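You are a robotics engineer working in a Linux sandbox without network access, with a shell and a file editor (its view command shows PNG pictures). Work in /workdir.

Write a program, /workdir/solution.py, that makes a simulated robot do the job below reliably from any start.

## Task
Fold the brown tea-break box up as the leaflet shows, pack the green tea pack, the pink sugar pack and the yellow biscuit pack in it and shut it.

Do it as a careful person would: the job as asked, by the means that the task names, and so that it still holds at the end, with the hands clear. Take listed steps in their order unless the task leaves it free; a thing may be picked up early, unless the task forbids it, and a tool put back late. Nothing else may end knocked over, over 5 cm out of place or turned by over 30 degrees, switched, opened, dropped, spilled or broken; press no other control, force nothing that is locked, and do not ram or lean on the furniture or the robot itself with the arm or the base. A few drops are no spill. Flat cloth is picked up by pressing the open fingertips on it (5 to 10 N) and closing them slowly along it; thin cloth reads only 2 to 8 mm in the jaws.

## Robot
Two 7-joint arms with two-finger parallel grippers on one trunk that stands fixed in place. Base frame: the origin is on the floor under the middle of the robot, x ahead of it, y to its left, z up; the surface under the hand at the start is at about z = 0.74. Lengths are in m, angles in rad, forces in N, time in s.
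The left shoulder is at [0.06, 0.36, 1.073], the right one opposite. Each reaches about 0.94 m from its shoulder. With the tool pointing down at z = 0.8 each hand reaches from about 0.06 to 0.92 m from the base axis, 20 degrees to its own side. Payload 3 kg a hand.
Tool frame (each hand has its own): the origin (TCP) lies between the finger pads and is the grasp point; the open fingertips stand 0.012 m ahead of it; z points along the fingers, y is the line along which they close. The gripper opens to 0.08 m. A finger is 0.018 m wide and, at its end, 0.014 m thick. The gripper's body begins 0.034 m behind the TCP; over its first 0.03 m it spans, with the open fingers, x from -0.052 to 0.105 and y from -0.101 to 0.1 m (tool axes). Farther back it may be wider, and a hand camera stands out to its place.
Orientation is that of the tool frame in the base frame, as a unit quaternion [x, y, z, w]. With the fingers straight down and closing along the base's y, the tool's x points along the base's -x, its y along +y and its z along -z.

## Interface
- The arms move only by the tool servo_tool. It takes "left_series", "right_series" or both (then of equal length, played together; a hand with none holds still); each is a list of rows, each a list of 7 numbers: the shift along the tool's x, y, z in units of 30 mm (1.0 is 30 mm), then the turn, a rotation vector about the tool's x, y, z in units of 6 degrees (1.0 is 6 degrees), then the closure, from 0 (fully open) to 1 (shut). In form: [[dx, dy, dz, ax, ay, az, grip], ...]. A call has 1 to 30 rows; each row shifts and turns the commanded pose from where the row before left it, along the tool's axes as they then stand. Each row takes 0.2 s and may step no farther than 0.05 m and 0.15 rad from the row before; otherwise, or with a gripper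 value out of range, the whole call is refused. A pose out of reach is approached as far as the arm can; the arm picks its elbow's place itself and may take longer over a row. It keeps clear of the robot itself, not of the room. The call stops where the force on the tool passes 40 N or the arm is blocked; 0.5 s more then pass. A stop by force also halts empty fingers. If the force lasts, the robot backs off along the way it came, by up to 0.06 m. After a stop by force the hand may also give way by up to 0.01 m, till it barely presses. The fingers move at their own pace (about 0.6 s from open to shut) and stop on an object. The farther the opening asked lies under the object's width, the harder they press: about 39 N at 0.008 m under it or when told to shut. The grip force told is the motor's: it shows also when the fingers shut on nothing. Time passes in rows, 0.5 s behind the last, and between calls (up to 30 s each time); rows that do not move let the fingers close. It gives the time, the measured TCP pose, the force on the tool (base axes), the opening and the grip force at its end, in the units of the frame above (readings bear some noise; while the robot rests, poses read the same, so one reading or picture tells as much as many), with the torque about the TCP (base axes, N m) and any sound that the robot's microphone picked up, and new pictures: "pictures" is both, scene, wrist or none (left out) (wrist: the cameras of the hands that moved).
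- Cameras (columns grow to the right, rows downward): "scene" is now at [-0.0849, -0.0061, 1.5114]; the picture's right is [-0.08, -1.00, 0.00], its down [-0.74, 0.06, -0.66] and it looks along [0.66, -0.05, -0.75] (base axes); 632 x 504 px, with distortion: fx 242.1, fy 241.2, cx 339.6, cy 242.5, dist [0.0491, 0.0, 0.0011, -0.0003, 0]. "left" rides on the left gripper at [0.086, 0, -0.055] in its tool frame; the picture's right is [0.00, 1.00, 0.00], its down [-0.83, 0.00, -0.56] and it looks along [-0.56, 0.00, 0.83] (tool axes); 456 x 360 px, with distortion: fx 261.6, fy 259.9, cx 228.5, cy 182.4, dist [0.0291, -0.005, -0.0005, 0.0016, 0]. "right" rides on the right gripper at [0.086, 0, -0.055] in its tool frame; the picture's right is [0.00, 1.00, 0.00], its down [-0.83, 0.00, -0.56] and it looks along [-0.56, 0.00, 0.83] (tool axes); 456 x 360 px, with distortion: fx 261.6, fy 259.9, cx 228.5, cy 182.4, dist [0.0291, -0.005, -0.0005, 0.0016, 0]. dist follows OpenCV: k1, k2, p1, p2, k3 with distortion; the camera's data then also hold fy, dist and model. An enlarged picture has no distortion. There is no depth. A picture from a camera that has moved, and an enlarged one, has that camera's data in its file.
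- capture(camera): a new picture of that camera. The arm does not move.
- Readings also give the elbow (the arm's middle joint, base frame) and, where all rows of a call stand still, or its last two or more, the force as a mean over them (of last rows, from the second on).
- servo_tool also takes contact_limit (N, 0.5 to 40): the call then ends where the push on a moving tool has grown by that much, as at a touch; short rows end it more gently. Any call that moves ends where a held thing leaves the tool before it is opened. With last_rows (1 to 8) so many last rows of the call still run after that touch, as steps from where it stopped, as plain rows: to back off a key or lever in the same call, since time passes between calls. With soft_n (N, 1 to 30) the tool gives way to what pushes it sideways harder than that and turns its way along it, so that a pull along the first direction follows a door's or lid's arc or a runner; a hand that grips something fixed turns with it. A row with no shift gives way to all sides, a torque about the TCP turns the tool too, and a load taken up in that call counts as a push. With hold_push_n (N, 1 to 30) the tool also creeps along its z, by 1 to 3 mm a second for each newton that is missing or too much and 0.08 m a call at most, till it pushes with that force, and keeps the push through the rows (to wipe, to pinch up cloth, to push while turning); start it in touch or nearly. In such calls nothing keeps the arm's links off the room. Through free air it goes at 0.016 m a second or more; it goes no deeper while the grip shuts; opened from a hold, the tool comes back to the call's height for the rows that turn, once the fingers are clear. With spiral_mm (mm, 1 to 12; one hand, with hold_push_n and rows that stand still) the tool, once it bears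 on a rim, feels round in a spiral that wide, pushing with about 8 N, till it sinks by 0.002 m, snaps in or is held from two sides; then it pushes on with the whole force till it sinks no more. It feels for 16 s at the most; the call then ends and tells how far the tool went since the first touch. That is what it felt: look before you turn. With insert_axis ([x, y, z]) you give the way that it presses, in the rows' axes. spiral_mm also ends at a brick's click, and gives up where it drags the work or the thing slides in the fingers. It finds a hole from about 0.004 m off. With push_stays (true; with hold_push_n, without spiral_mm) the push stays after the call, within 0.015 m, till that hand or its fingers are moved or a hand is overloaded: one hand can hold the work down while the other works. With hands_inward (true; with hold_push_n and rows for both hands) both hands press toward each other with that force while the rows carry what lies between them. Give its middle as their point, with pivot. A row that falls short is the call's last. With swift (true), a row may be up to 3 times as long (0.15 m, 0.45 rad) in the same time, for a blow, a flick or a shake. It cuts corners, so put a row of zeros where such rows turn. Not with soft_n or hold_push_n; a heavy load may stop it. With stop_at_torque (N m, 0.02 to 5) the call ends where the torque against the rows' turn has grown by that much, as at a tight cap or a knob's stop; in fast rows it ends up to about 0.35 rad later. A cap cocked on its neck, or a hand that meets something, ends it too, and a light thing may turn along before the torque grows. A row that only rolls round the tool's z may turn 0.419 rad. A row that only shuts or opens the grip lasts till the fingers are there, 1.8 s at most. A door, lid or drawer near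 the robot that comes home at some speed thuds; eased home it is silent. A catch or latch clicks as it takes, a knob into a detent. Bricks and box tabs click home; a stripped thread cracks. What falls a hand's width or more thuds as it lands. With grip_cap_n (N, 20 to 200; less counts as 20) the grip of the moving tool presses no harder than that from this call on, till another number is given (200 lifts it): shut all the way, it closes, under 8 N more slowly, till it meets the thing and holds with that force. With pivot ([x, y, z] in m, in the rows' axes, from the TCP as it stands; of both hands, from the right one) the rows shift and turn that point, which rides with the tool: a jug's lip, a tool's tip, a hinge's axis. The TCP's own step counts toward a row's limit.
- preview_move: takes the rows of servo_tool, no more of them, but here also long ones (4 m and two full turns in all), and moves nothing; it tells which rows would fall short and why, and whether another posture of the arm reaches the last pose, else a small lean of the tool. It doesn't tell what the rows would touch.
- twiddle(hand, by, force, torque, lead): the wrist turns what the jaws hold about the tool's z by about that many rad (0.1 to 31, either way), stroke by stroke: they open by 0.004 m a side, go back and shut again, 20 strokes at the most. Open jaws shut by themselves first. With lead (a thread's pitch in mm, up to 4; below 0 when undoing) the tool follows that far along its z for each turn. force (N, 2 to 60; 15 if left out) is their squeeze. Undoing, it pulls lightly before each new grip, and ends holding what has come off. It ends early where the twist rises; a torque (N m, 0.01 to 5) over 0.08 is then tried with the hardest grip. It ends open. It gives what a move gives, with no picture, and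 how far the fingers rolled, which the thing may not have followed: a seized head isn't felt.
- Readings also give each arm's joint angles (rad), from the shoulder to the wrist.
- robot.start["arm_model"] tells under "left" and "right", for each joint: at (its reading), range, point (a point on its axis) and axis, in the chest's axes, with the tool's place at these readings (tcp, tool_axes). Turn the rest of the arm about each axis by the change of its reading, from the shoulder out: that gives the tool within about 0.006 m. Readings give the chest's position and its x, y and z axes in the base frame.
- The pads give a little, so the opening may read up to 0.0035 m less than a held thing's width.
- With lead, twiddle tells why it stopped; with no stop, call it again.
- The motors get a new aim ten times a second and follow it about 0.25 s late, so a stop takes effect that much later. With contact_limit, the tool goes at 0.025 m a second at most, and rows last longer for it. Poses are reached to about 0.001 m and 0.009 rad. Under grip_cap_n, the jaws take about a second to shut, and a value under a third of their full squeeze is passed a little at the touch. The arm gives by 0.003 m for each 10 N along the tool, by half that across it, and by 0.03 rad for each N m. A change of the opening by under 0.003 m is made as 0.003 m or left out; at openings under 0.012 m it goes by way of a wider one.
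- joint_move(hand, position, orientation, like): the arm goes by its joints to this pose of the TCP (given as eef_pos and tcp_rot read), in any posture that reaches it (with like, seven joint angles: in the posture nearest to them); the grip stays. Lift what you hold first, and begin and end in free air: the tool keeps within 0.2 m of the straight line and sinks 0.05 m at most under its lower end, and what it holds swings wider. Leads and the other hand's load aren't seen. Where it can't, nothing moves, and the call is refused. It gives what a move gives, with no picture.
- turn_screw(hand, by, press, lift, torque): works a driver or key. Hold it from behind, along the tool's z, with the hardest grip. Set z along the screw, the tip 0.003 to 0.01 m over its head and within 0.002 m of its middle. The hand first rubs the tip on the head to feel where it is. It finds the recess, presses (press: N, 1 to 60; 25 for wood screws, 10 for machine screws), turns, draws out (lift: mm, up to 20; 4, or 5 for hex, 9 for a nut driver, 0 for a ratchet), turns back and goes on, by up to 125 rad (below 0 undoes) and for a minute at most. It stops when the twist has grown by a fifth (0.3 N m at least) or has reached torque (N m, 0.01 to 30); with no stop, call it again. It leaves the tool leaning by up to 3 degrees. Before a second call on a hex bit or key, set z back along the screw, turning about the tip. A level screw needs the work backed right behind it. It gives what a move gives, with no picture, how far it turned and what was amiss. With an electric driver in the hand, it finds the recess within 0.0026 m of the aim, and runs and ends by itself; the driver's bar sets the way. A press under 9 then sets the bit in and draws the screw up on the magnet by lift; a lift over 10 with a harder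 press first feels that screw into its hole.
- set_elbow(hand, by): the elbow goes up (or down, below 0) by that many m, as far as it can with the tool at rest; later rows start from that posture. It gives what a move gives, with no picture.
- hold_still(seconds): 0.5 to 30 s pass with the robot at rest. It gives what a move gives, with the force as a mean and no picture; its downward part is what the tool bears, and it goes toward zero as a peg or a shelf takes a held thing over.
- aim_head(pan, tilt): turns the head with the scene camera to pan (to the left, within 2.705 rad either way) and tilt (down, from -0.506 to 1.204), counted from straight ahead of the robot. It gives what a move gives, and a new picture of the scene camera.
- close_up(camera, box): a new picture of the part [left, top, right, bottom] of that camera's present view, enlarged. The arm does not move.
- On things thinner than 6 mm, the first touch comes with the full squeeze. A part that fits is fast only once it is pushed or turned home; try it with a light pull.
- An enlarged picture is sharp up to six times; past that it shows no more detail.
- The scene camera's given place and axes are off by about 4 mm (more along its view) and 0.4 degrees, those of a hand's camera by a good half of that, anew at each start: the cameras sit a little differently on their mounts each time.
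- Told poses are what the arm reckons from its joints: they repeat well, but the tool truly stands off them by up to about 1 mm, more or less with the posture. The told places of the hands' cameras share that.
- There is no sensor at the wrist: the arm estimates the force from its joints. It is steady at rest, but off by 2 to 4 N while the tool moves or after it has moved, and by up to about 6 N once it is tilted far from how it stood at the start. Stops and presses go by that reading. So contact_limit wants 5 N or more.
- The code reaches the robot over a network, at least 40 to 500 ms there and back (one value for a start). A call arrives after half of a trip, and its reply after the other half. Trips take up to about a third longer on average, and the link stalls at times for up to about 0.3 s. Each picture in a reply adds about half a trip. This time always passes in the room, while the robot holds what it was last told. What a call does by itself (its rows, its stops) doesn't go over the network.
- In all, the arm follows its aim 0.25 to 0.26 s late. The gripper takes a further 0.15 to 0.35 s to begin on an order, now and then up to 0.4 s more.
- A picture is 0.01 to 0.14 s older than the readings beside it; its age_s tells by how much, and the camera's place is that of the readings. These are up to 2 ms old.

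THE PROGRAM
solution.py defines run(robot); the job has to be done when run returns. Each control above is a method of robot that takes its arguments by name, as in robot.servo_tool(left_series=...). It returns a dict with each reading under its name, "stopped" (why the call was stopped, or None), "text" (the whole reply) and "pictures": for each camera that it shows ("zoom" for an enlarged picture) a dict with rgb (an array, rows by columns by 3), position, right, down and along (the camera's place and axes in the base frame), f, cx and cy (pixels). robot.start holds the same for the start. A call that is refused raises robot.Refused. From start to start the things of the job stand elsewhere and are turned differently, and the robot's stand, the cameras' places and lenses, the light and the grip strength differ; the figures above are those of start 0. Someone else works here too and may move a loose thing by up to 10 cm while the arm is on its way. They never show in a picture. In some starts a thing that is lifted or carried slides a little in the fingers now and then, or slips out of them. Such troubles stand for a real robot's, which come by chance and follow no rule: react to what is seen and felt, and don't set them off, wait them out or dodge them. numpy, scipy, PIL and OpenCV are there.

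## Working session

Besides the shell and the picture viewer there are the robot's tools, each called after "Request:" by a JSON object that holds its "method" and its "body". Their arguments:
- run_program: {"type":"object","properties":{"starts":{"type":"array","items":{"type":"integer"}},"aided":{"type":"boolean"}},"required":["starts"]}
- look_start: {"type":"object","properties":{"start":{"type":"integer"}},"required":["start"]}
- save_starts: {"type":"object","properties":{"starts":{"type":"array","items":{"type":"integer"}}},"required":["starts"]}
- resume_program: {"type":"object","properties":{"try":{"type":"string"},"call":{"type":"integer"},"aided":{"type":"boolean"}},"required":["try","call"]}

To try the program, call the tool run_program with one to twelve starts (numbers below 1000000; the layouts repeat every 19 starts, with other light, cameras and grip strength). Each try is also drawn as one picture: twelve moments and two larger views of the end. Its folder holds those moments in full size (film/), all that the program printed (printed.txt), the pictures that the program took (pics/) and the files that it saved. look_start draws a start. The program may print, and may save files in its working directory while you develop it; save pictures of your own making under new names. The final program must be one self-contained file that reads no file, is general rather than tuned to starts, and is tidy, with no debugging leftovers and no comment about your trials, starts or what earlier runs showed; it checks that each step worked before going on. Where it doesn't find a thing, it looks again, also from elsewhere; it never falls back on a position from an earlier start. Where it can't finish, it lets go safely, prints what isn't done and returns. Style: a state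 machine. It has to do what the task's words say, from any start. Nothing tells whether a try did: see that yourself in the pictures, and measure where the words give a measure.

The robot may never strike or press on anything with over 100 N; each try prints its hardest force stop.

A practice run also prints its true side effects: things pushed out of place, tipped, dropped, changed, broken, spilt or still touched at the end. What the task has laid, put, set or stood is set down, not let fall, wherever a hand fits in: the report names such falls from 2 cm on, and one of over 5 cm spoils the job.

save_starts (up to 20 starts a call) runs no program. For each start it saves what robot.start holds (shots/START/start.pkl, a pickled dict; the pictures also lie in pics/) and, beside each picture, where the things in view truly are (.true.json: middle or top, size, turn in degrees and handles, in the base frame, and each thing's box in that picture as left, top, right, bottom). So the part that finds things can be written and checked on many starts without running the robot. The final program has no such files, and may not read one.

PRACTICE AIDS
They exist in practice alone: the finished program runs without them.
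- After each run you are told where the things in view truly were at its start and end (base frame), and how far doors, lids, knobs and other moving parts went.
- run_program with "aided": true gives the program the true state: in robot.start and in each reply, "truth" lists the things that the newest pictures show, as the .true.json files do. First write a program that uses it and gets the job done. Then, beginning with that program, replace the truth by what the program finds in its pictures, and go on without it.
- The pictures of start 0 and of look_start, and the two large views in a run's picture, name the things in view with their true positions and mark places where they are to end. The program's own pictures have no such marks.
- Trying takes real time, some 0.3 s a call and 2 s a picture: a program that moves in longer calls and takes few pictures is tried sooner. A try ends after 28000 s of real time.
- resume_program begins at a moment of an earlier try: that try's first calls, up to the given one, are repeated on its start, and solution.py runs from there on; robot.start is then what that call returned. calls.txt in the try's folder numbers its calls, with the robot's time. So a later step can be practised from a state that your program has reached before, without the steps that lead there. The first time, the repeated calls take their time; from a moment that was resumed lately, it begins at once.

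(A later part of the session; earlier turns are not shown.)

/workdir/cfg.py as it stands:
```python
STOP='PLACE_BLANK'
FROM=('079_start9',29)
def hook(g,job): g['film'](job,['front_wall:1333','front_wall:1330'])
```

```bash
cd /workdir; sed -n 400,700p parts/e_job.py; cat devtail.py
```

```text
    def place_blank(self):
        """Slide the blank square in front of the robot, with new grips where one will not do."""
        self.look(unsure=LYING)
        box, goal = self.box, self.flat_place()
        if abs(wrap(box.yaw - goal.yaw)) < 5 and np.linalg.norm(box.origin - goal.origin) < 30:
            return State.BACK_WALL
        places = drag_places(box, goal, self.far_limit - 15, self.shape)
        for grip, count in dragging_options(places):
            stages = [on_front_wall(box, grip, 90).raised(75)]
            stages += [on_front_wall(place, grip, 90) for place in [box] + places[:count][::-3][::-1]]
            if self.arms.can_follow([{grip.side: pose} for pose in stages]):
                self.take_front(grip)
                self.drag(places[1:count])
                self.release_front()
                self.park()
                return State.PLACE_BLANK
        raise Trouble("no hand can turn the blank")

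    def back_wall(self):
        """Hold a flap down, swing the lid up and press the back wall far over the base.

        The swing is slow, so that the crease yields before its spring can turn the blank.
        """
        self.look(unsure=dict(LYING, back=range(0, 110, 4)))
        arms, box, start = self.arms, self.box, self.shape["base"] + self.shape["back"]
        if start > 85:
            return State.EARS
        start = start if start < 30 else min(start - 6, 65)
        arms.arrive({-1: [on_flap(box, -1, 70)], 1: [behind_lid(box, 1, start, -14).raised(110)]})
        box = self.confirm_box(HAND)
        self.pin(-1, lambda z: on_flap(box, -1, z), CARD, -30 * EZ)

        def lid(angle, bite=3):
            return behind_lid(box, 1, angle, bite, under=12 * (angle < 65))

        arms.go(1, lid(start, -14), speed=120)
        arms.go(1, lid(start), speed=30)
        arms.go(1, *map(lid, np.linspace(start, max(start, 40), 4)), speed=60)
        arms.go(1, *(lid(angle) for angle in range(50, 141, 10) if angle > start), speed=15)
        arms.go(1, on_back(box, 1, 140, 145, 118), on_back(box, 1, 140, 140), on_back(box, 1, 138, 55), speed=40)
        for angle in (146, 152, 158, 163, 167, 171, 175):
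            arms.go(1, on_back(box, 1, angle, 55), speed=25)
            if arms.force(1)[2] > 24:
                break
        arms.wait(12)
        arms.go(1, on_back(box, 1, 138, 55), on_back(box, 1, 135, 140), on_back(box, 1, 135, 145, 118), speed=60)
        arms.go(1, *map(lid, range(130, 69, -10)), speed=120)
        arms.go(1, lid(70).moved(box.way(45, 25)), upright(1, lid(70)).moved(box.way(130, 25)))
        self.unpin(-1, 110)
        self.park()
        self.shape.update({"base": 0, "back": 97, "lid": 2, "left back ear": -35, "right back ear": -35, "right wing": 5})
        self.look(unsure={"back": range(10, 110, 4)})
        if self.shape["back"] < 85:
            raise Trouble("the back wall does not stay up")
        return State.EARS

    def ears(self):
        """One hand holds the box; a finger of the other sweeps the ears of its side inward."""
        sides = [side for side in (1, -1) if min(self.shape[part(side, ear)] for ear in EAR_STROKES) < 70]
        if not sides:
            return State.SIDE_WALLS
        arms, side = self.arms, sides[0]
        self.hold_box(-side, 50 * side)
        self.look([-side])
        box = self.box
        if self.shape[part(side, "back ear")] < -8:
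            arms.go(side, behind_ear(box, side, 108, 110, 215), behind_ear(box, side, 108, 45, 140))
            arms.go(side, behind_ear(box, side, 106), behind_ear(box, side, 42), speed=80)
            arms.wait(4)
            arms.go(side, behind_ear(box, side, 65), behind_ear(box, side, 65, 45, 175), speed=100)
            arms.go(side, aside(box, side))
            self.shape[part(side, "back ear")] = 10
        arms.go(side, abreast(box, side))
        for ear, wall in (("front ear", self.shape["front"]), ("back ear", 90)):
            if self.shape[part(side, ear)] < 70:
                stroke = ear_stroke(box, side, ear, wall)
                arms.arrive({side: stroke[:1]})
                arms.go(side, *stroke[1:], speed=80, spin=29)
                arms.wait(5)
                arms.go(side, *stroke[-2:-6:-1], stroke[-5].moved(box.way(side * 50, -10, 50)), speed=150)
                self.shape[part(side, ear)] = 89
        self.shape["back"] = 87
        arms.go(side, abreast(box, side))
        self.look(HAND, unsure={part(side, ear): range(-40, 101, 10) for ear in EAR_STROKES})
        if min(self.shape[part(side, ear)] for ear in EAR_STROKES) < 70:
            raise Trouble(f"an ear at the {HAND[side]} does not stay in")
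        return State.EARS

    def side_walls(self):
        """Lift a flap, roll it over the ears and squeeze it till its tabs click into the base."""
        sides = [side for side in (-1, 1) if side not in self.locked]
        if not sides:
            return State.PACK
        arms, side = self.arms, sides[0]
        self.hold_box(-side, 50 * side)
        arms.go(side, abreast(self.box, side))
        self.look(HAND)
        box, wall = self.box, 90 if self.locked else 80

        def finger(x, z):
            return inner_finger(box, side, (side * x, -30, z), 42, 14)

        def jaws(x, z, gap):
            return box.pose((side * x, -30, z), -EZ, -EY, gap)

        if not self.locked:
            def on_ear(y, z):
                return inner_finger(box, side, (side * 108, y, z), 0, 0, lean=25)

            arms.go(side, on_ear(10, 90))
            arms.go(side, on_ear(20, 62), on_ear(18, 50), on_ear(20, 62), speed=35)
            arms.go(side, on_ear(10, 90), abreast(box, side))
        arms.sounds.clear()
        arms.arrive({side: [finger(244, 70), finger(244, 22)]})
        arms.move({side: [finger(244, 4)], -side: [self.holding(wall + 3).raised(22)]}, speed=50)
        idle, x = arms.force(side), 238.5
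        while x > 233.5:
            x -= 1.3
            arms.go(side, finger(x, 4), speed=20)
            if (arms.force(side) - idle) @ box.way(side, 0) > 3.8:
                break
        arms.move({side: [finger(x - 1, 4), finger(x - 2.5, 4)],
                   -side: [self.holding(wall + 2).raised(11), self.holding(wall).pushing(-15 * EZ)]}, speed=30)
        arms.go(side, finger(x - 6, 14), finger(x - 13, 30), finger(205, 56), finger(180, 82), finger(150, 98),
                finger(125, 104), speed=55)
        self.shape["front"] = 90
        arms.move({side: [finger(116, 105), finger(110, 106)],
                   -side: [self.holding((wall + 90) / 2), self.holding().pushing(-15 * EZ)]}, speed=50)
        arms.go(side, *(finger(102 + 38 * cos(a), 68 + 38 * sin(a)) for a in (90, 105, 120, 135)), speed=60)
        arms.go(side, jaws(100, 90, 42), jaws(86, 84, 42), jaws(87, 76, 50), jaws(87, 24, 50), speed=35)
        arms.go(side, jaws(89, 24, 34).lasting(3), jaws(93, 24, 26).lasting(2), jaws(96, 24, 18).lasting(2),
                jaws(100, 24, 0).lasting(6))
        for z in (18, 15, 13, 11):
            if "click" in str(arms.sounds) or arms.force(side)[2] > 31:
                break
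            arms.go(side, jaws(100, z, 0), speed=12)
        arms.go(side, jaws(100, 22, 0), speed=30, loose=True)
        arms.go(side, jaws(100, 24, 30).lasting(4), jaws(100, 90, 30), abreast(box, side), loose=True)
        self.shape.update({part(side, name): angle for name, angle in WALL_PARTS.items()}, back=89)
        if "click" not in str(arms.sounds):
            raise Trouble(f"the {HAND[side]} wall's tabs did not click")
        self.locked.add(side)
        if len(self.locked) == 2:
            self.park(side)
            self.drag(drag_places(self.held_at, self.work_place()))
            self.release_front()
            self.park()
        return State.SIDE_WALLS

    def pack(self):
        """Lay the packs side by side on the base, clear of the walls where the lid's flaps go."""
        self.park()
        view = self.look()[0]
        spans = {name: pack_in_box(view, name, self.box) for name in SLOTS}
        self.packed = {name for name in SLOTS if spans[name]}
        for name in self.packed:
            left, right, back = spans[name]
            if max(-left, right) > 90 or back - PACKS[name][0] < -53:
                print("in the way", name, spans[name])
        if len(self.packed) == len(SLOTS):
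            return State.WINGS
        arms, name = self.arms, next(name for name in SLOTS if name not in self.packed)
        slot, (length, width, _) = SLOTS[name], PACKS[name]
        side = self.pick(name, slot.pick_z)
        box = self.box

        def carrying(x, y, z, tilt=slot.tilt, gap=0):
            return box.pose((x, y - 8, z), leaning(EX, tilt), -EY, gap)

        lane, aim = carrying(side * 305, -15, CARRY_Z, 0), arms.aim[side]
        outside = vec(aim.pos[0], -side * max(-side * aim.pos[1], -side * lane.pos[1]), aim.pos[2])
        self.carry(aim._replace(pos=outside), aim._replace(pos=lane.pos), lane, speed=180)
        self.look([side])
        box = self.box
        self.carry(carrying(side * 240, -15, 100, 0), carrying(slot.down_x, 0, 100))
        forward, down, pitch = self.slip()
        if abs(forward) > 12 or abs(down) > 6 or abs(pitch) > 8:
            raise Slipped(f"the {name} pack slid in the fingers")
        y, z = min(8, 56.5 - length / 2) + forward, slot.final_z + max(down, 0)
        arms.go(side, carrying(slot.down_x, forward, 85))
        if not arms.feel(side, carrying(slot.down_x, forward, z), 8):
            arms.feel(side, carrying(slot.final_x, y, z), 8)
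        elif arms.pose(side).pos[2] > self.table + 65:
            raise Slipped(f"the {name} pack came down on the rim")
        free = arms.aim[side].opened(width + 5, 5)
        self.load = None
        arms.go(side, free, free.backed(70).lasting(1), carrying(0, -10, 100, 0, OPEN),
                carrying(side * 300, -40, 150, 0, OPEN), loose=True)
        return State.PACK

    def wings(self):
        """Sweep each wing forward and pinch it against the lid; crease the tuck flap a little."""
        sides = [side for side in (-1, 1) if self.shape[part(side, "wing")] < 65]
        if not sides:
            return State.SHUT
        arms, side = self.arms, sides[0]
        first = len(sides) == 2
        self.hold_box(-side, 0, *((68, 10) if first else (30, 3)))
        arms.go(side, aside(self.box, side))
        self.look(HAND)
        box = self.box

        def wing(x, y, gap, z=136):
            return at_wing(box, side, x, y, gap, z)

        arms.arrive({side: [wing(190, -20, OPEN, 170), wing(185, 88, OPEN, 170), wing(132, 88, OPEN)]})
        arms.go(side, wing(132, 62, OPEN), wing(127, 42, OPEN), wing(114, 27, 64), wing(98, 22, 45), speed=80)
        arms.go(side, wing(72, 24, 45), *(wing(72, 62 - gap, gap) for gap in (36, 32, 28, 24)),
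                wing(72, 42, 20).lasting(4), speed=60)
        arms.wait(6)
        arms.go(side, wing(74, 30, 36).lasting(3), wing(125, 28, 36), wing(190, 0, 36, 170), speed=120, loose=True)
        self.shape[part(side, "wing")] = 82
        if first:
            def tuck(lid, slant, gap=0):
                return over_lid(box, side, on_tuck(lid, slant, 40, 0), slant, gap, 45, lean=10)

            over = tuck(90, 0, 40).raised(45)
            arms.arrive({side: [over.moved(box.way(side * 130, 0)), over]})
            arms.go(side, tuck(90, 0, 40), tuck(90, 0).lasting(6), speed=100)
            arms.go(side, tuck(96, 10), tuck(103, 21), tuck(110, 32), speed=80, spin=23)
            arms.wait(3)
            arms.go(side, tuck(100, 28), tuck(90, 24), tuck(85, 26), speed=80, spin=23)
            over = tuck(85, 26, 30).backed(45)
            arms.go(side, tuck(85, 26, 30).lasting(3), over, over.moved(box.way(side * 130, 0)), loose=True)
            self.shape["tuck"] = 21
        arms.go(side, aside(box, side))
        self.look(HAND, unsure={part(side, "wing"): range(0, 101, 10)})
        if self.shape[part(side, "wing")] < 65:
            raise Trouble(f"the {HAND[side]} wing does not stay folded")
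        return State.WINGS

    def shut(self):
        """Bend the tuck flap under, carry the lid down so that the flap goes in, and press it shut."""
        arms = self.arms
        if self.grip:
            self.release_front()
        self.park()
        self.look()
        box = self.box

        def palm(y, z):
            return over_lid(box, 1, (y, z + 6.5), 0, OPEN, 72, lean=20, spot=(0, -34))

        def on_flap(y, z, gap):
            return over_lid(box, 1, (y, z), -38, gap, 35, spot=(-1, 12))

        def closing(lid, y, z):
            return astride(box, 1, (y, z), on_lid(lid, 55))

        arms.arrive({-1: [on_rim(box, -1, 125, 150, -110), on_rim(box, -1, 95, y=-75)]})
        box = self.confirm_box([-1])
        self.pin(-1, lambda z: on_rim(box, -1, z), 63.5, -20 * EZ)
        arms.arrive({1: [palm(20, 295).moved(box.way(140, 0)), palm(52, 295), palm(52, 250)]})
        arms.go(1, palm(56, 222), palm(66, 203), palm(80, 186), palm(90, 175), speed=45)
        arms.wait(4)
        arms.go(1, palm(66, 186), palm(30, 196), palm(10, 208), palm(14, 212), palm(22, 265), speed=80)
        arms.go(1, on_flap(36, 222, 74))
        arms.go(1, on_flap(36, 200, 74), on_flap(32, 186, 74), on_flap(22, 174, 70), on_flap(16, 164, 66),
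                pinching_lid(box, 1, 86).lasting(4), pinching_lid(box, 1, 79), pinching_lid(box, 1, 72),
                speed=40, loose=True)
        arms.go(-1, on_rim(box, -1, 68), speed=20)
        arms.go(-1, on_rim(box, -1, 85, y=-80), on_rim(box, -1, 125, 250, -70))
        self.pins.clear()
        arms.go(1, *(pinching_lid(box, 1, lid).raised(-1) for lid in (64, 56, 48, 40, 32)),
                speed=50, spin=17, loose=True)
        arms.go(1, closing(26, -46, 72), closing(21, -48, 71), closing(16, -53, 72).lasting(2),
                closing(13, -60, 76).lasting(2), closing(10, -70, 80).lasting(2), closing(3, -72, 79),
                speed=20, spin=17, loose=True)
        arms.go(1, closing(-4, -72, 74), speed=10, loose=True)
        arms.wait(8)
        arms.go(1, closing(12, -72, 90), speed=20, loose=True)
        arms.go(1, closing(12, -72, 90).raised(80))
        self.park()
        arms.move({side: [peering(box, side)] for side in HAND})
        self.shape.update({"lid": 91, "tuck": 90, "left wing": 90, "right wing": 90})
        self.look(HAND, unsure={"lid": range(0, 95, 5)})
        self.park()
        if self.shape["lid"] < 86:
            raise Trouble("the lid does not stay shut")
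        return State.DONE

    def step(self, state):
        return getattr(self, state.name.lower())()


def run(robot):
    job, state, setbacks = Job(robot), State.SURVEY, Counter()
    while state is not State.DONE:
        try:
            state = job.step(state)
        except (Trouble, robot.Refused) as trouble:
            print(f"Trying to {state.value}: {trouble}.")
            setbacks[state] += 1
            job.let_go()
            if setbacks[state] > 3:
                states = list(State)
                print("Not done:", "; ".join(left.value for left in states[states.index(state):-1]))
                return
# ---------------------------------------------------------------- development only
import pickle, glob, time, traceback, sys, os
np.set_printoptions(precision=1, suppress=True, linewidth=200)
CFG=dict(STOP=None,RETRY=0,VERBOSE=0,FROM=None,AT=None)
exec(open('/workdir/cfg.py').read(),CFG)
_log=open('log.txt','w')
def log(*a): print(*a,file=_log,flush=True)
NAMES={'front wall':'front','back wall':'back','lid':'lid','tuck flap':'tuck'}
for _s in ('left','right'):
    NAMES.update({f'{_s} outer wall':f'{_s} outer',f'{_s} inner wall':f'{_s} inner',f'{_s} wall top':f'{_s} top',f'{_s} lid wing':f'{_s} wing',f'{_s} back ear':f'{_s} back ear',f'{_s} front ear':f'{_s} front ear'})
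def short(n): return ''.join({'left':'l','right':'r','front':'F','back':'B','ear':'e','outer':'O','inner':'I','top':'T','lid':'L','base':'b','wing':'w','tuck':'K'}[w] for w in n.split())
def true_shape(T):
    out={}; ts={t['name'][20:]:t for t in T if 'tea-break' in t['name']}
    for k,t in ts.items():
        if k in NAMES: out[NAMES[k]]=t['now']
    if '' in ts:
        b=ts['']; out.update(x=b['centre'][0]*1000,y=b['centre'][1]*1000,yaw=b['yaw'],tilt=b['tilt'],base=b['tilt'])
        if 'back' in out: out['back']-=b['tilt']
        ey=vec(-sin(b['yaw']),cos(b['yaw']),0)
        for wall,sg in (('back',1),('front',-1)):
            for sd in ('left','right'):
                k=f'{sd} {wall} ear'
                if wall not in out and k in ts:
                    ax=np.array(ts[k]['axis'])*(1 if k[0]=='l' else -1)*sg; out[wall]=heading(ax@ey*sg,ax[2])-(b['tilt'] if wall=='front' else 0)
    for t in T:
        if t['name'].endswith(' pack'): out[t['name'].split()[0]]=(t['centre'][0]*1000,t['centre'][1]*1000,t['centre'][2]*1000,t['yaw'],t.get('tilt',0))
    return out
class Spy:
    def __init__(s,robot,n0=0): s.r=robot; s.start=robot.start; s.Refused=robot.Refused; s.n=n0; s.truth={}; s.pics=[]; s.t=robot.start['t']; s.job=None; s.ey=0; s.fmax=0
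    def __getattr__(s,name):
        def f(**k):
            r=getattr(s.r,name)(**k); s.n+=1; s.t=r.get('t',s.t)
            if name in('servo_tool','joint_move','set_elbow','hold_still'):
                pickle.dump((s.n,name,k,{a:r[a] for a in r if a.split('_')[-1] in('joint angles','pos','rot','elbow','stopped','t')}),_trace); _trace.flush()
            if r.get('pictures'):
                T=true_shape(r.get('truth',[])); s.truth.update(T); s.pics.append((s.n,k.get('camera'),T))
            if name=='preview_move' and 'fall short' in r['text']: log('   preview:',r['text'].replace('\n',' ').replace(' hand would fall short','')[:170])
            if name=='joint_move' and CFG['VERBOSE']: log(f'   [{s.n}] elbow',k['hand'],fm(r[k['hand']+'_elbow'],2),f"t={r['t']:.1f}")
            if r.get('heard'): log(f'   [{s.n}] heard',r['heard'])
            if r.get('stopped') and not k.get('contact_limit'): log(f'   [{s.n}] stopped',r['stopped'][:110])
            if 'right_elbow' in r:
                s.ey=min(s.ey,r['right_elbow'][1]); s.fmax=max(s.fmax,*(np.linalg.norm(r[h+'_wrist_force']) for h in HAND.values()))
                if name=='servo_tool' and s.job and s.job.shape:
                    B=s.job.box; line=f'   [{s.n}] L{sys._getframe(2).f_lineno if 0 else where()}'
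                    for h in HAND.values():
                        if h+'_series' in k:
                            R=Rotation.from_quat(r[h+'_tcp_rot']).as_matrix(); tip=B.local(np.array(r[h+'_eef_pos'])*1000+R[:,2]*12)
                            line+=f" {h[0]}({tip[0]:.1f},{tip[1]:.1f},{tip[2]:.1f}) F{fm(B.axes.T@r[h+'_wrist_force'])} g{r[h+'_finger_gap']*1000:.1f} j{r[h+'_joint angles'][3]:.1f},{r[h+'_joint angles'][4]:.1f},{r[h+'_joint angles'][5]:.1f},{r[h+'_joint angles'][6]:.1f} e{r[h+'_elbow'][1]:.2f}"
                    print(line,file=_moves,flush=True)
            return r
        return f
_moves=open('moves.txt','w'); _trace=open('trace.pkl','wb')
def where():
    return '>'.join(f'{f.name}:{f.lineno}' for f in traceback.extract_stack() if hasattr(Job,f.name) and f.name not in('step','<lambda>') and f.filename==__file__ and f.lineno<TAIL)
TAIL=where.__code__.co_firstlineno-60
def fm(v,k=0): return '('+','.join(f'{x:.{k}f}' for x in v)+')'
class P(pickle.Pickler):
    def persistent_id(s,o):
        if isinstance(o,Spy): return 'robot'
        if isinstance(o,type) and globals().get(o.__name__) is o and o.__module__==Job.__module__: return o.__name__
class U(pickle.Unpickler):
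    def persistent_load(s,p): return s.spy if p=='robot' else globals()[p]
_fit=Job.fit; LOOKS=[]
def fit(self,views,shape,unsure):
    spy=self.arms.robot; f=_fit(self,views,shape,unsure); pics=spy.pics[-len(views):]; T={}
    for p in pics: T.update(p[2])
    LOOKS.append(dict(where=where(),pics=[p[:2] for p in pics],balls=[v.balls for v in views],prior=dict(shape),unsure=unsure,fit=dict(f.shape),truth=T,mounts={k:v.copy() for k,v in self.eyes.mounts.items()}))
    pickle.dump(LOOKS,open('looks.pkl','wb'))
    fo,so=sum(f.support.values()); S=f.shape
    e=f"err{fm((S['x']-T['x'],S['y']-T['y'],wrap(S['yaw']-T['yaw'])),1)}" if 'x' in T else ''
    log(f"  [{spy.n}] look {fo:.0f}/{so:.0f} d{f.doubt['x']:.1f},{f.doubt['y']:.1f},{f.doubt['yaw']:.1f} {fm((S['x'],S['y'],S['yaw']))} {e}",
        *[f"{short(k)}={S[k]:.0f}"+(f"/{T[k]:.0f}" if k in T else '') for k in FLAT if (abs(S[k])>2.5 or abs(T.get(k,0))>2.5) and not (k.split()[0] in [HAND[s] for s in self.locked] and k[-4:]!='wing')],
        *[f"{n[0]}{fm(self.box.local(T[n][:3]))}/{wrap(T[n][3]-S['yaw']-90,0,180):.0f}/{T[n][4]}" for n in self.packed if n in T])
    return f
Job.fit=fit
_slip=Job.slip
def slip(self):
    s=_slip(self); log('   slip',self.load.name,fm(s,1)); return s
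Job.slip=slip
def film(job,after,cams=None):
    go=Arms.move
    def move(self,paths,*a,**k):
        try: go(self,paths,*a,**k)
        finally:
            spy=self.robot
            if any(a in where() for a in after):
                for c in cams or [HAND[s] for s in paths]:
                    if c=='scene': job.box_views()
                    else: spy.capture(camera=c)
                T=spy.truth; log('   film',where(),*[f'{short(k)}={T[k]:.0f}' for k in FLAT if abs(T.get(k,0))>1.5],fm([T.get(k,0) for k in('x','y','yaw')],1))
    Arms.move=move
def run(robot):
    spy=Spy(robot); state=State.SURVEY; setbacks=Counter()
    if robot.start['t']>0:
        r_,n_=CFG['FROM']; fn=max(glob.glob(f"/workdir/runs/{r_}/state_{n_:04d}_*.pkl"),key=os.path.getmtime)
        u=U(open(fn,'rb')); u.spy=spy; t=u.load()
        spy.n,state,job=u.load(); job.arms.reading=robot.start; log('resumed',fn)
        if CFG['AT']: state=State[CFG['AT']]
    else: job=Job(spy)
    spy.job=job; t0=time.time()
    if 'hook' in CFG: CFG['hook'](globals(),job)
    while state is not State.DONE:
        log(f'[{spy.n}] t={spy.t:.0f} {state.name} (elbow {spy.ey:.2f}, Fmax {spy.fmax:.0f})'); spy.ey=spy.fmax=0
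        with open(f'state_{spy.n:04d}_{state.name}.pkl','wb') as f: p=P(f); p.dump(spy.t); p.dump((spy.n,state,job))
        if state.name==CFG['STOP']: break
        try:
            before=state; state=job.step(state)
            if before is State.SURVEY:
                T=spy.truth; S=job.shape; log('  far',job.far_limit,'z',S['z'],*job.eyes.mounts.values(),*[f"{n[0]}{fm(p.origin[:2])}"+(fm(p.origin[:2]-T[n][:2]) if n in T else '') for n,p in job.packs.items()])
        except (Trouble,robot.Refused) as e:
            tb=[f for f in traceback.extract_tb(e.__traceback__) if f.lineno<TAIL and hasattr(Job,f.name)]
            log(f'  [{spy.n}] TROUBLE',type(e).__name__,str(e)[:150],'@',*[f'{f.name}:{f.lineno}' for f in tb]); setbacks[state]+=1
            if job.shape:
                job.box_views(HAND); T=spy.truth; log('    truth',*[f'{short(k)}={T[k]:.0f}' for k in FLAT if abs(T.get(k,0))>2.5],fm([T.get(k,0) for k in('x','y','yaw','tilt')]))
            if setbacks[state]>CFG['RETRY']+2*isinstance(e,(Moved,Slipped)): break
            job.let_go()
    log(f'[{spy.n}] t={spy.t:.0f} END {state.name} real {time.time()-t0:.0f} (elbow {spy.ey:.2f}, Fmax {spy.fmax:.0f})')
```

```bash
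cd /workdir; ls runs | tail -22; for r in runs/079_start{9,12,0}; do echo $r; cat $r/log.txt | cut -c1-260; done
```

```text
066_start1
067_start1
068_start17
068_start2
068_start8
069_start1
070_start1
071_start1
072_start1
073_start1
074_start1
075_start1
076_start1
077_start1
078_start1
079_start0
079_start12
079_start17
079_start2
079_start4
079_start9
080_start9
runs/079_start9
[0] t=0 SURVEY (elbow 0.00, Fmax 0)
  far 800.0 z 740.0 [-4.5 -0.   6.2  0.1 -0.2  0.1] [-0.3 -0.2  1.  -0.2  0.  -0.2] [ 0.1  0.8  3.5  0.1  0.1 -0. ] p(686,-283)(5,0) y(438,-363)(4,-0) g(515,340)(1,3)
[15] t=24 CLEAR_TABLE (elbow -0.35, Fmax 3)
   slip green (-8.1,9.2,-1.2)
[29] t=48 FRONT_WALL (elbow -0.34, Fmax 3)
  [30] look 1532/1552 d0.4,0.2,0.1 (465,35,-118) err(-0.2,-0.2,-0.2)
  [35] look 868/928 d0.2,0.2,0.1 (464,35,-118) err(-1.2,0.2,-0.1) lw=-3/0
  [50] TROUBLE Trouble the front edge slipped off the finger @ step:1650 front_wall:1337
    truth (466,36,-119,1)
[53] t=74 END FRONT_WALL real 109 (elbow -0.29, Fmax 20)
runs/079_start12
[0] t=0 SURVEY (elbow 0.00, Fmax 0)
  far 720.0 z 740.0 [-5.3  6.3 -3.8  0.4  0.1  0.3] [ 0.9  1.3  1.6 -0.2 -0.   0.1] [2.2 1.  2.9 0.  0.1 0.3] p(528,-462)(2,0) y(402,-415)(3,2) g(672,226)(6,2)
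[15] t=24 CLEAR_TABLE (elbow -0.36, Fmax 2)
[15] t=24 FRONT_WALL (elbow 0.00, Fmax 0)
  [16] look 1516/1536 d0.4,0.2,0.1 (427,-144,-128) err(0.2,1.3,-0.7)
  [21] look 808/856 d0.2,0.2,0.1 (427,-144,-128) err(0.2,1.2,-0.6)
  [56] look 2132/2144 d0.4,0.3,0.1 (430,-141,-128) err(-0.3,0.6,0.1) b=9/10 F=70
[56] t=93 PLACE_BLANK (elbow -0.36, Fmax 25)
  [57] look 2152/2164 d0.4,0.3,0.1 (430,-141,-128) err(-0.1,0.7,0.2) b=9/10 F=70
  [61] look 1236/1264 d0.4,0.3,0.1 (429,-141,-128) err(-0.7,1.0,0.1) b=10/10 F=70/70
[71] t=117 PLACE_BLANK (elbow -0.35, Fmax 2)
  [72] look 2144/2152 d0.4,0.3,0.1 (410,-2,-90) err(0.1,1.4,-0.4) b=9/9 F=70/70
[72] t=117 BACK_WALL (elbow 0.00, Fmax 0)
  [73] look 2140/2148 d0.4,0.3,0.1 (410,-2,-90) err(0.3,1.4,-0.4) b=9/9 F=70/70
  [77] look 2808/3060 d0.2,0.2,0.1 (409,-2,-90) err(-0.7,1.2,-0.4) b=9/9 F=70/70
  [103] look 2200/2280 d0.3,0.2,0.1 (407,-1,-91) err(1.2,0.8,-0.2) F=61 B=93 lBe=-40 rBe=-39
[103] t=196 EARS (elbow -0.35, Fmax 31)
  [104] look 2224/2296 d0.3,0.2,0.1 (407,-1,-91) err(1.1,0.9,-0.2) F=61 B=94 lBe=-40 rBe=-40
  [107] look 1396/1476 d0.3,0.3,0.2 (407,-1,-91) err(1.1,1.0,-0.2) F=62/61 B=94/92 lBe=-40/-39 rBe=-39
  [116] look 1288/1476 d0.5,0.3,0.2 (507,48,-90) err(2.5,0.1,0.1) F=80/80 B=92/90 lBe=-40/-38 rBe=-39
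  [134] look 1484/1756 d0.5,0.2,0.2 (506,48,-90) err(0.6,0.5,-0.5) F=78/79 B=84/84 lBe=-40/-38 rBe=87 rFe=85/86
[134] t=259 EARS (elbow -0.35, Fmax 17)
  [140] look 2132/2216 d0.3,0.2,0.1 (506,49,-90) err(2.0,0.8,-0.3) F=69/70 B=87 L=-3 K=3 lBe=-39 rBe=86 rFe=85
  [143] look 1672/1716 d0.3,0.3,0.2 (505,49,-90) err(1.4,1.0,-0.5) F=69/70 B=87/85 L=-4/0 K=3/-0 lBe=-39 rBe=86/86 rFe=86/86
  [152] look 1468/1596 d0.3,0.3,0.1 (506,-50,-91) err(1.1,1.3,-0.6) F=80/80 B=88/86 L=-4/0 K=3 lBe=-38 lFe=-3/-0 rBe=87/86 rFe=77/86
  [170] look 1680/1832 d0.3,0.3,0.1 (507,-51,-91) err(-0.5,0.3,0.2) F=78/79 B=87/85 L=-4 K=6 lT=-3/-0 lBe=85 lFe=87/88 rO=-6/0 rBe=87/86 rFe=74/86
[170] t=335 EARS (elbow -0.35, Fmax 19)
[170] t=335 SIDE_WALLS (elbow 0.00, Fmax 0)
  [174] look 1668/1832 d0.3,0.3,0.1 (506,-50,-90) err(-0.6,-0.2,-0.2) F=78/79 B=87/85 L=-4 K=7 lT=-3/-0 lBe=85 lFe=86/88 rO=-8/0 rBe=87/86 rFe=74/86
  [193] TROUBLE Stopped an arm fell short by 15 mm, 1 degrees @ step:1650 side_walls:1503
    truth F=90 B=87 lO=90 lT=77 lI=104 lBe=90 lFe=90 rBe=86 rFe=86 (506,-50,-90,0)
[196] t=371 END SIDE_WALLS real 837 (elbow -0.31, Fmax 36)
runs/079_start0
[0] t=0 SURVEY (elbow 0.00, Fmax 0)
  far 922.0 z 740.0 [ 2.9  4.6  2.2 -0.1 -0.1 -0.3] [ 2.4  1.6 -1.2 -0.3 -0.   0.1] [ 0.  -2.5  2.8  0.1 -0.1  0. ] p(678,-353)(4,0) y(520,-255)(3,1) g(783,275)(4,4)
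[15] t=25 CLEAR_TABLE (elbow -0.41, Fmax 3)
   slip yellow (-7.3,8.5,-1.4)
[29] t=50 FRONT_WALL (elbow -0.36, Fmax 3)
  [30] look 1512/1536 d0.5,0.2,0.1 (572,53,-91) err(-1.0,-1.0,0.3)
   preview: right: row 1, 2, 3, 4, 5, 6, 7, 8, 9 (row 1: the arm is stretched; short by 0.02 m and 0.017 rad; another posture of the arm reaches the last pose)
  [37] look 1036/1080 d0.2,0.3,0.1 (573,53,-91) err(-0.5,-0.8,0.3)
  [52] TROUBLE Trouble the front edge slipped off the finger @ step:1650 front_wall:1337
    truth (574,53,-91,0)
[55] t=75 END FRONT_WALL real 113 (elbow -0.26, Fmax 14)
```

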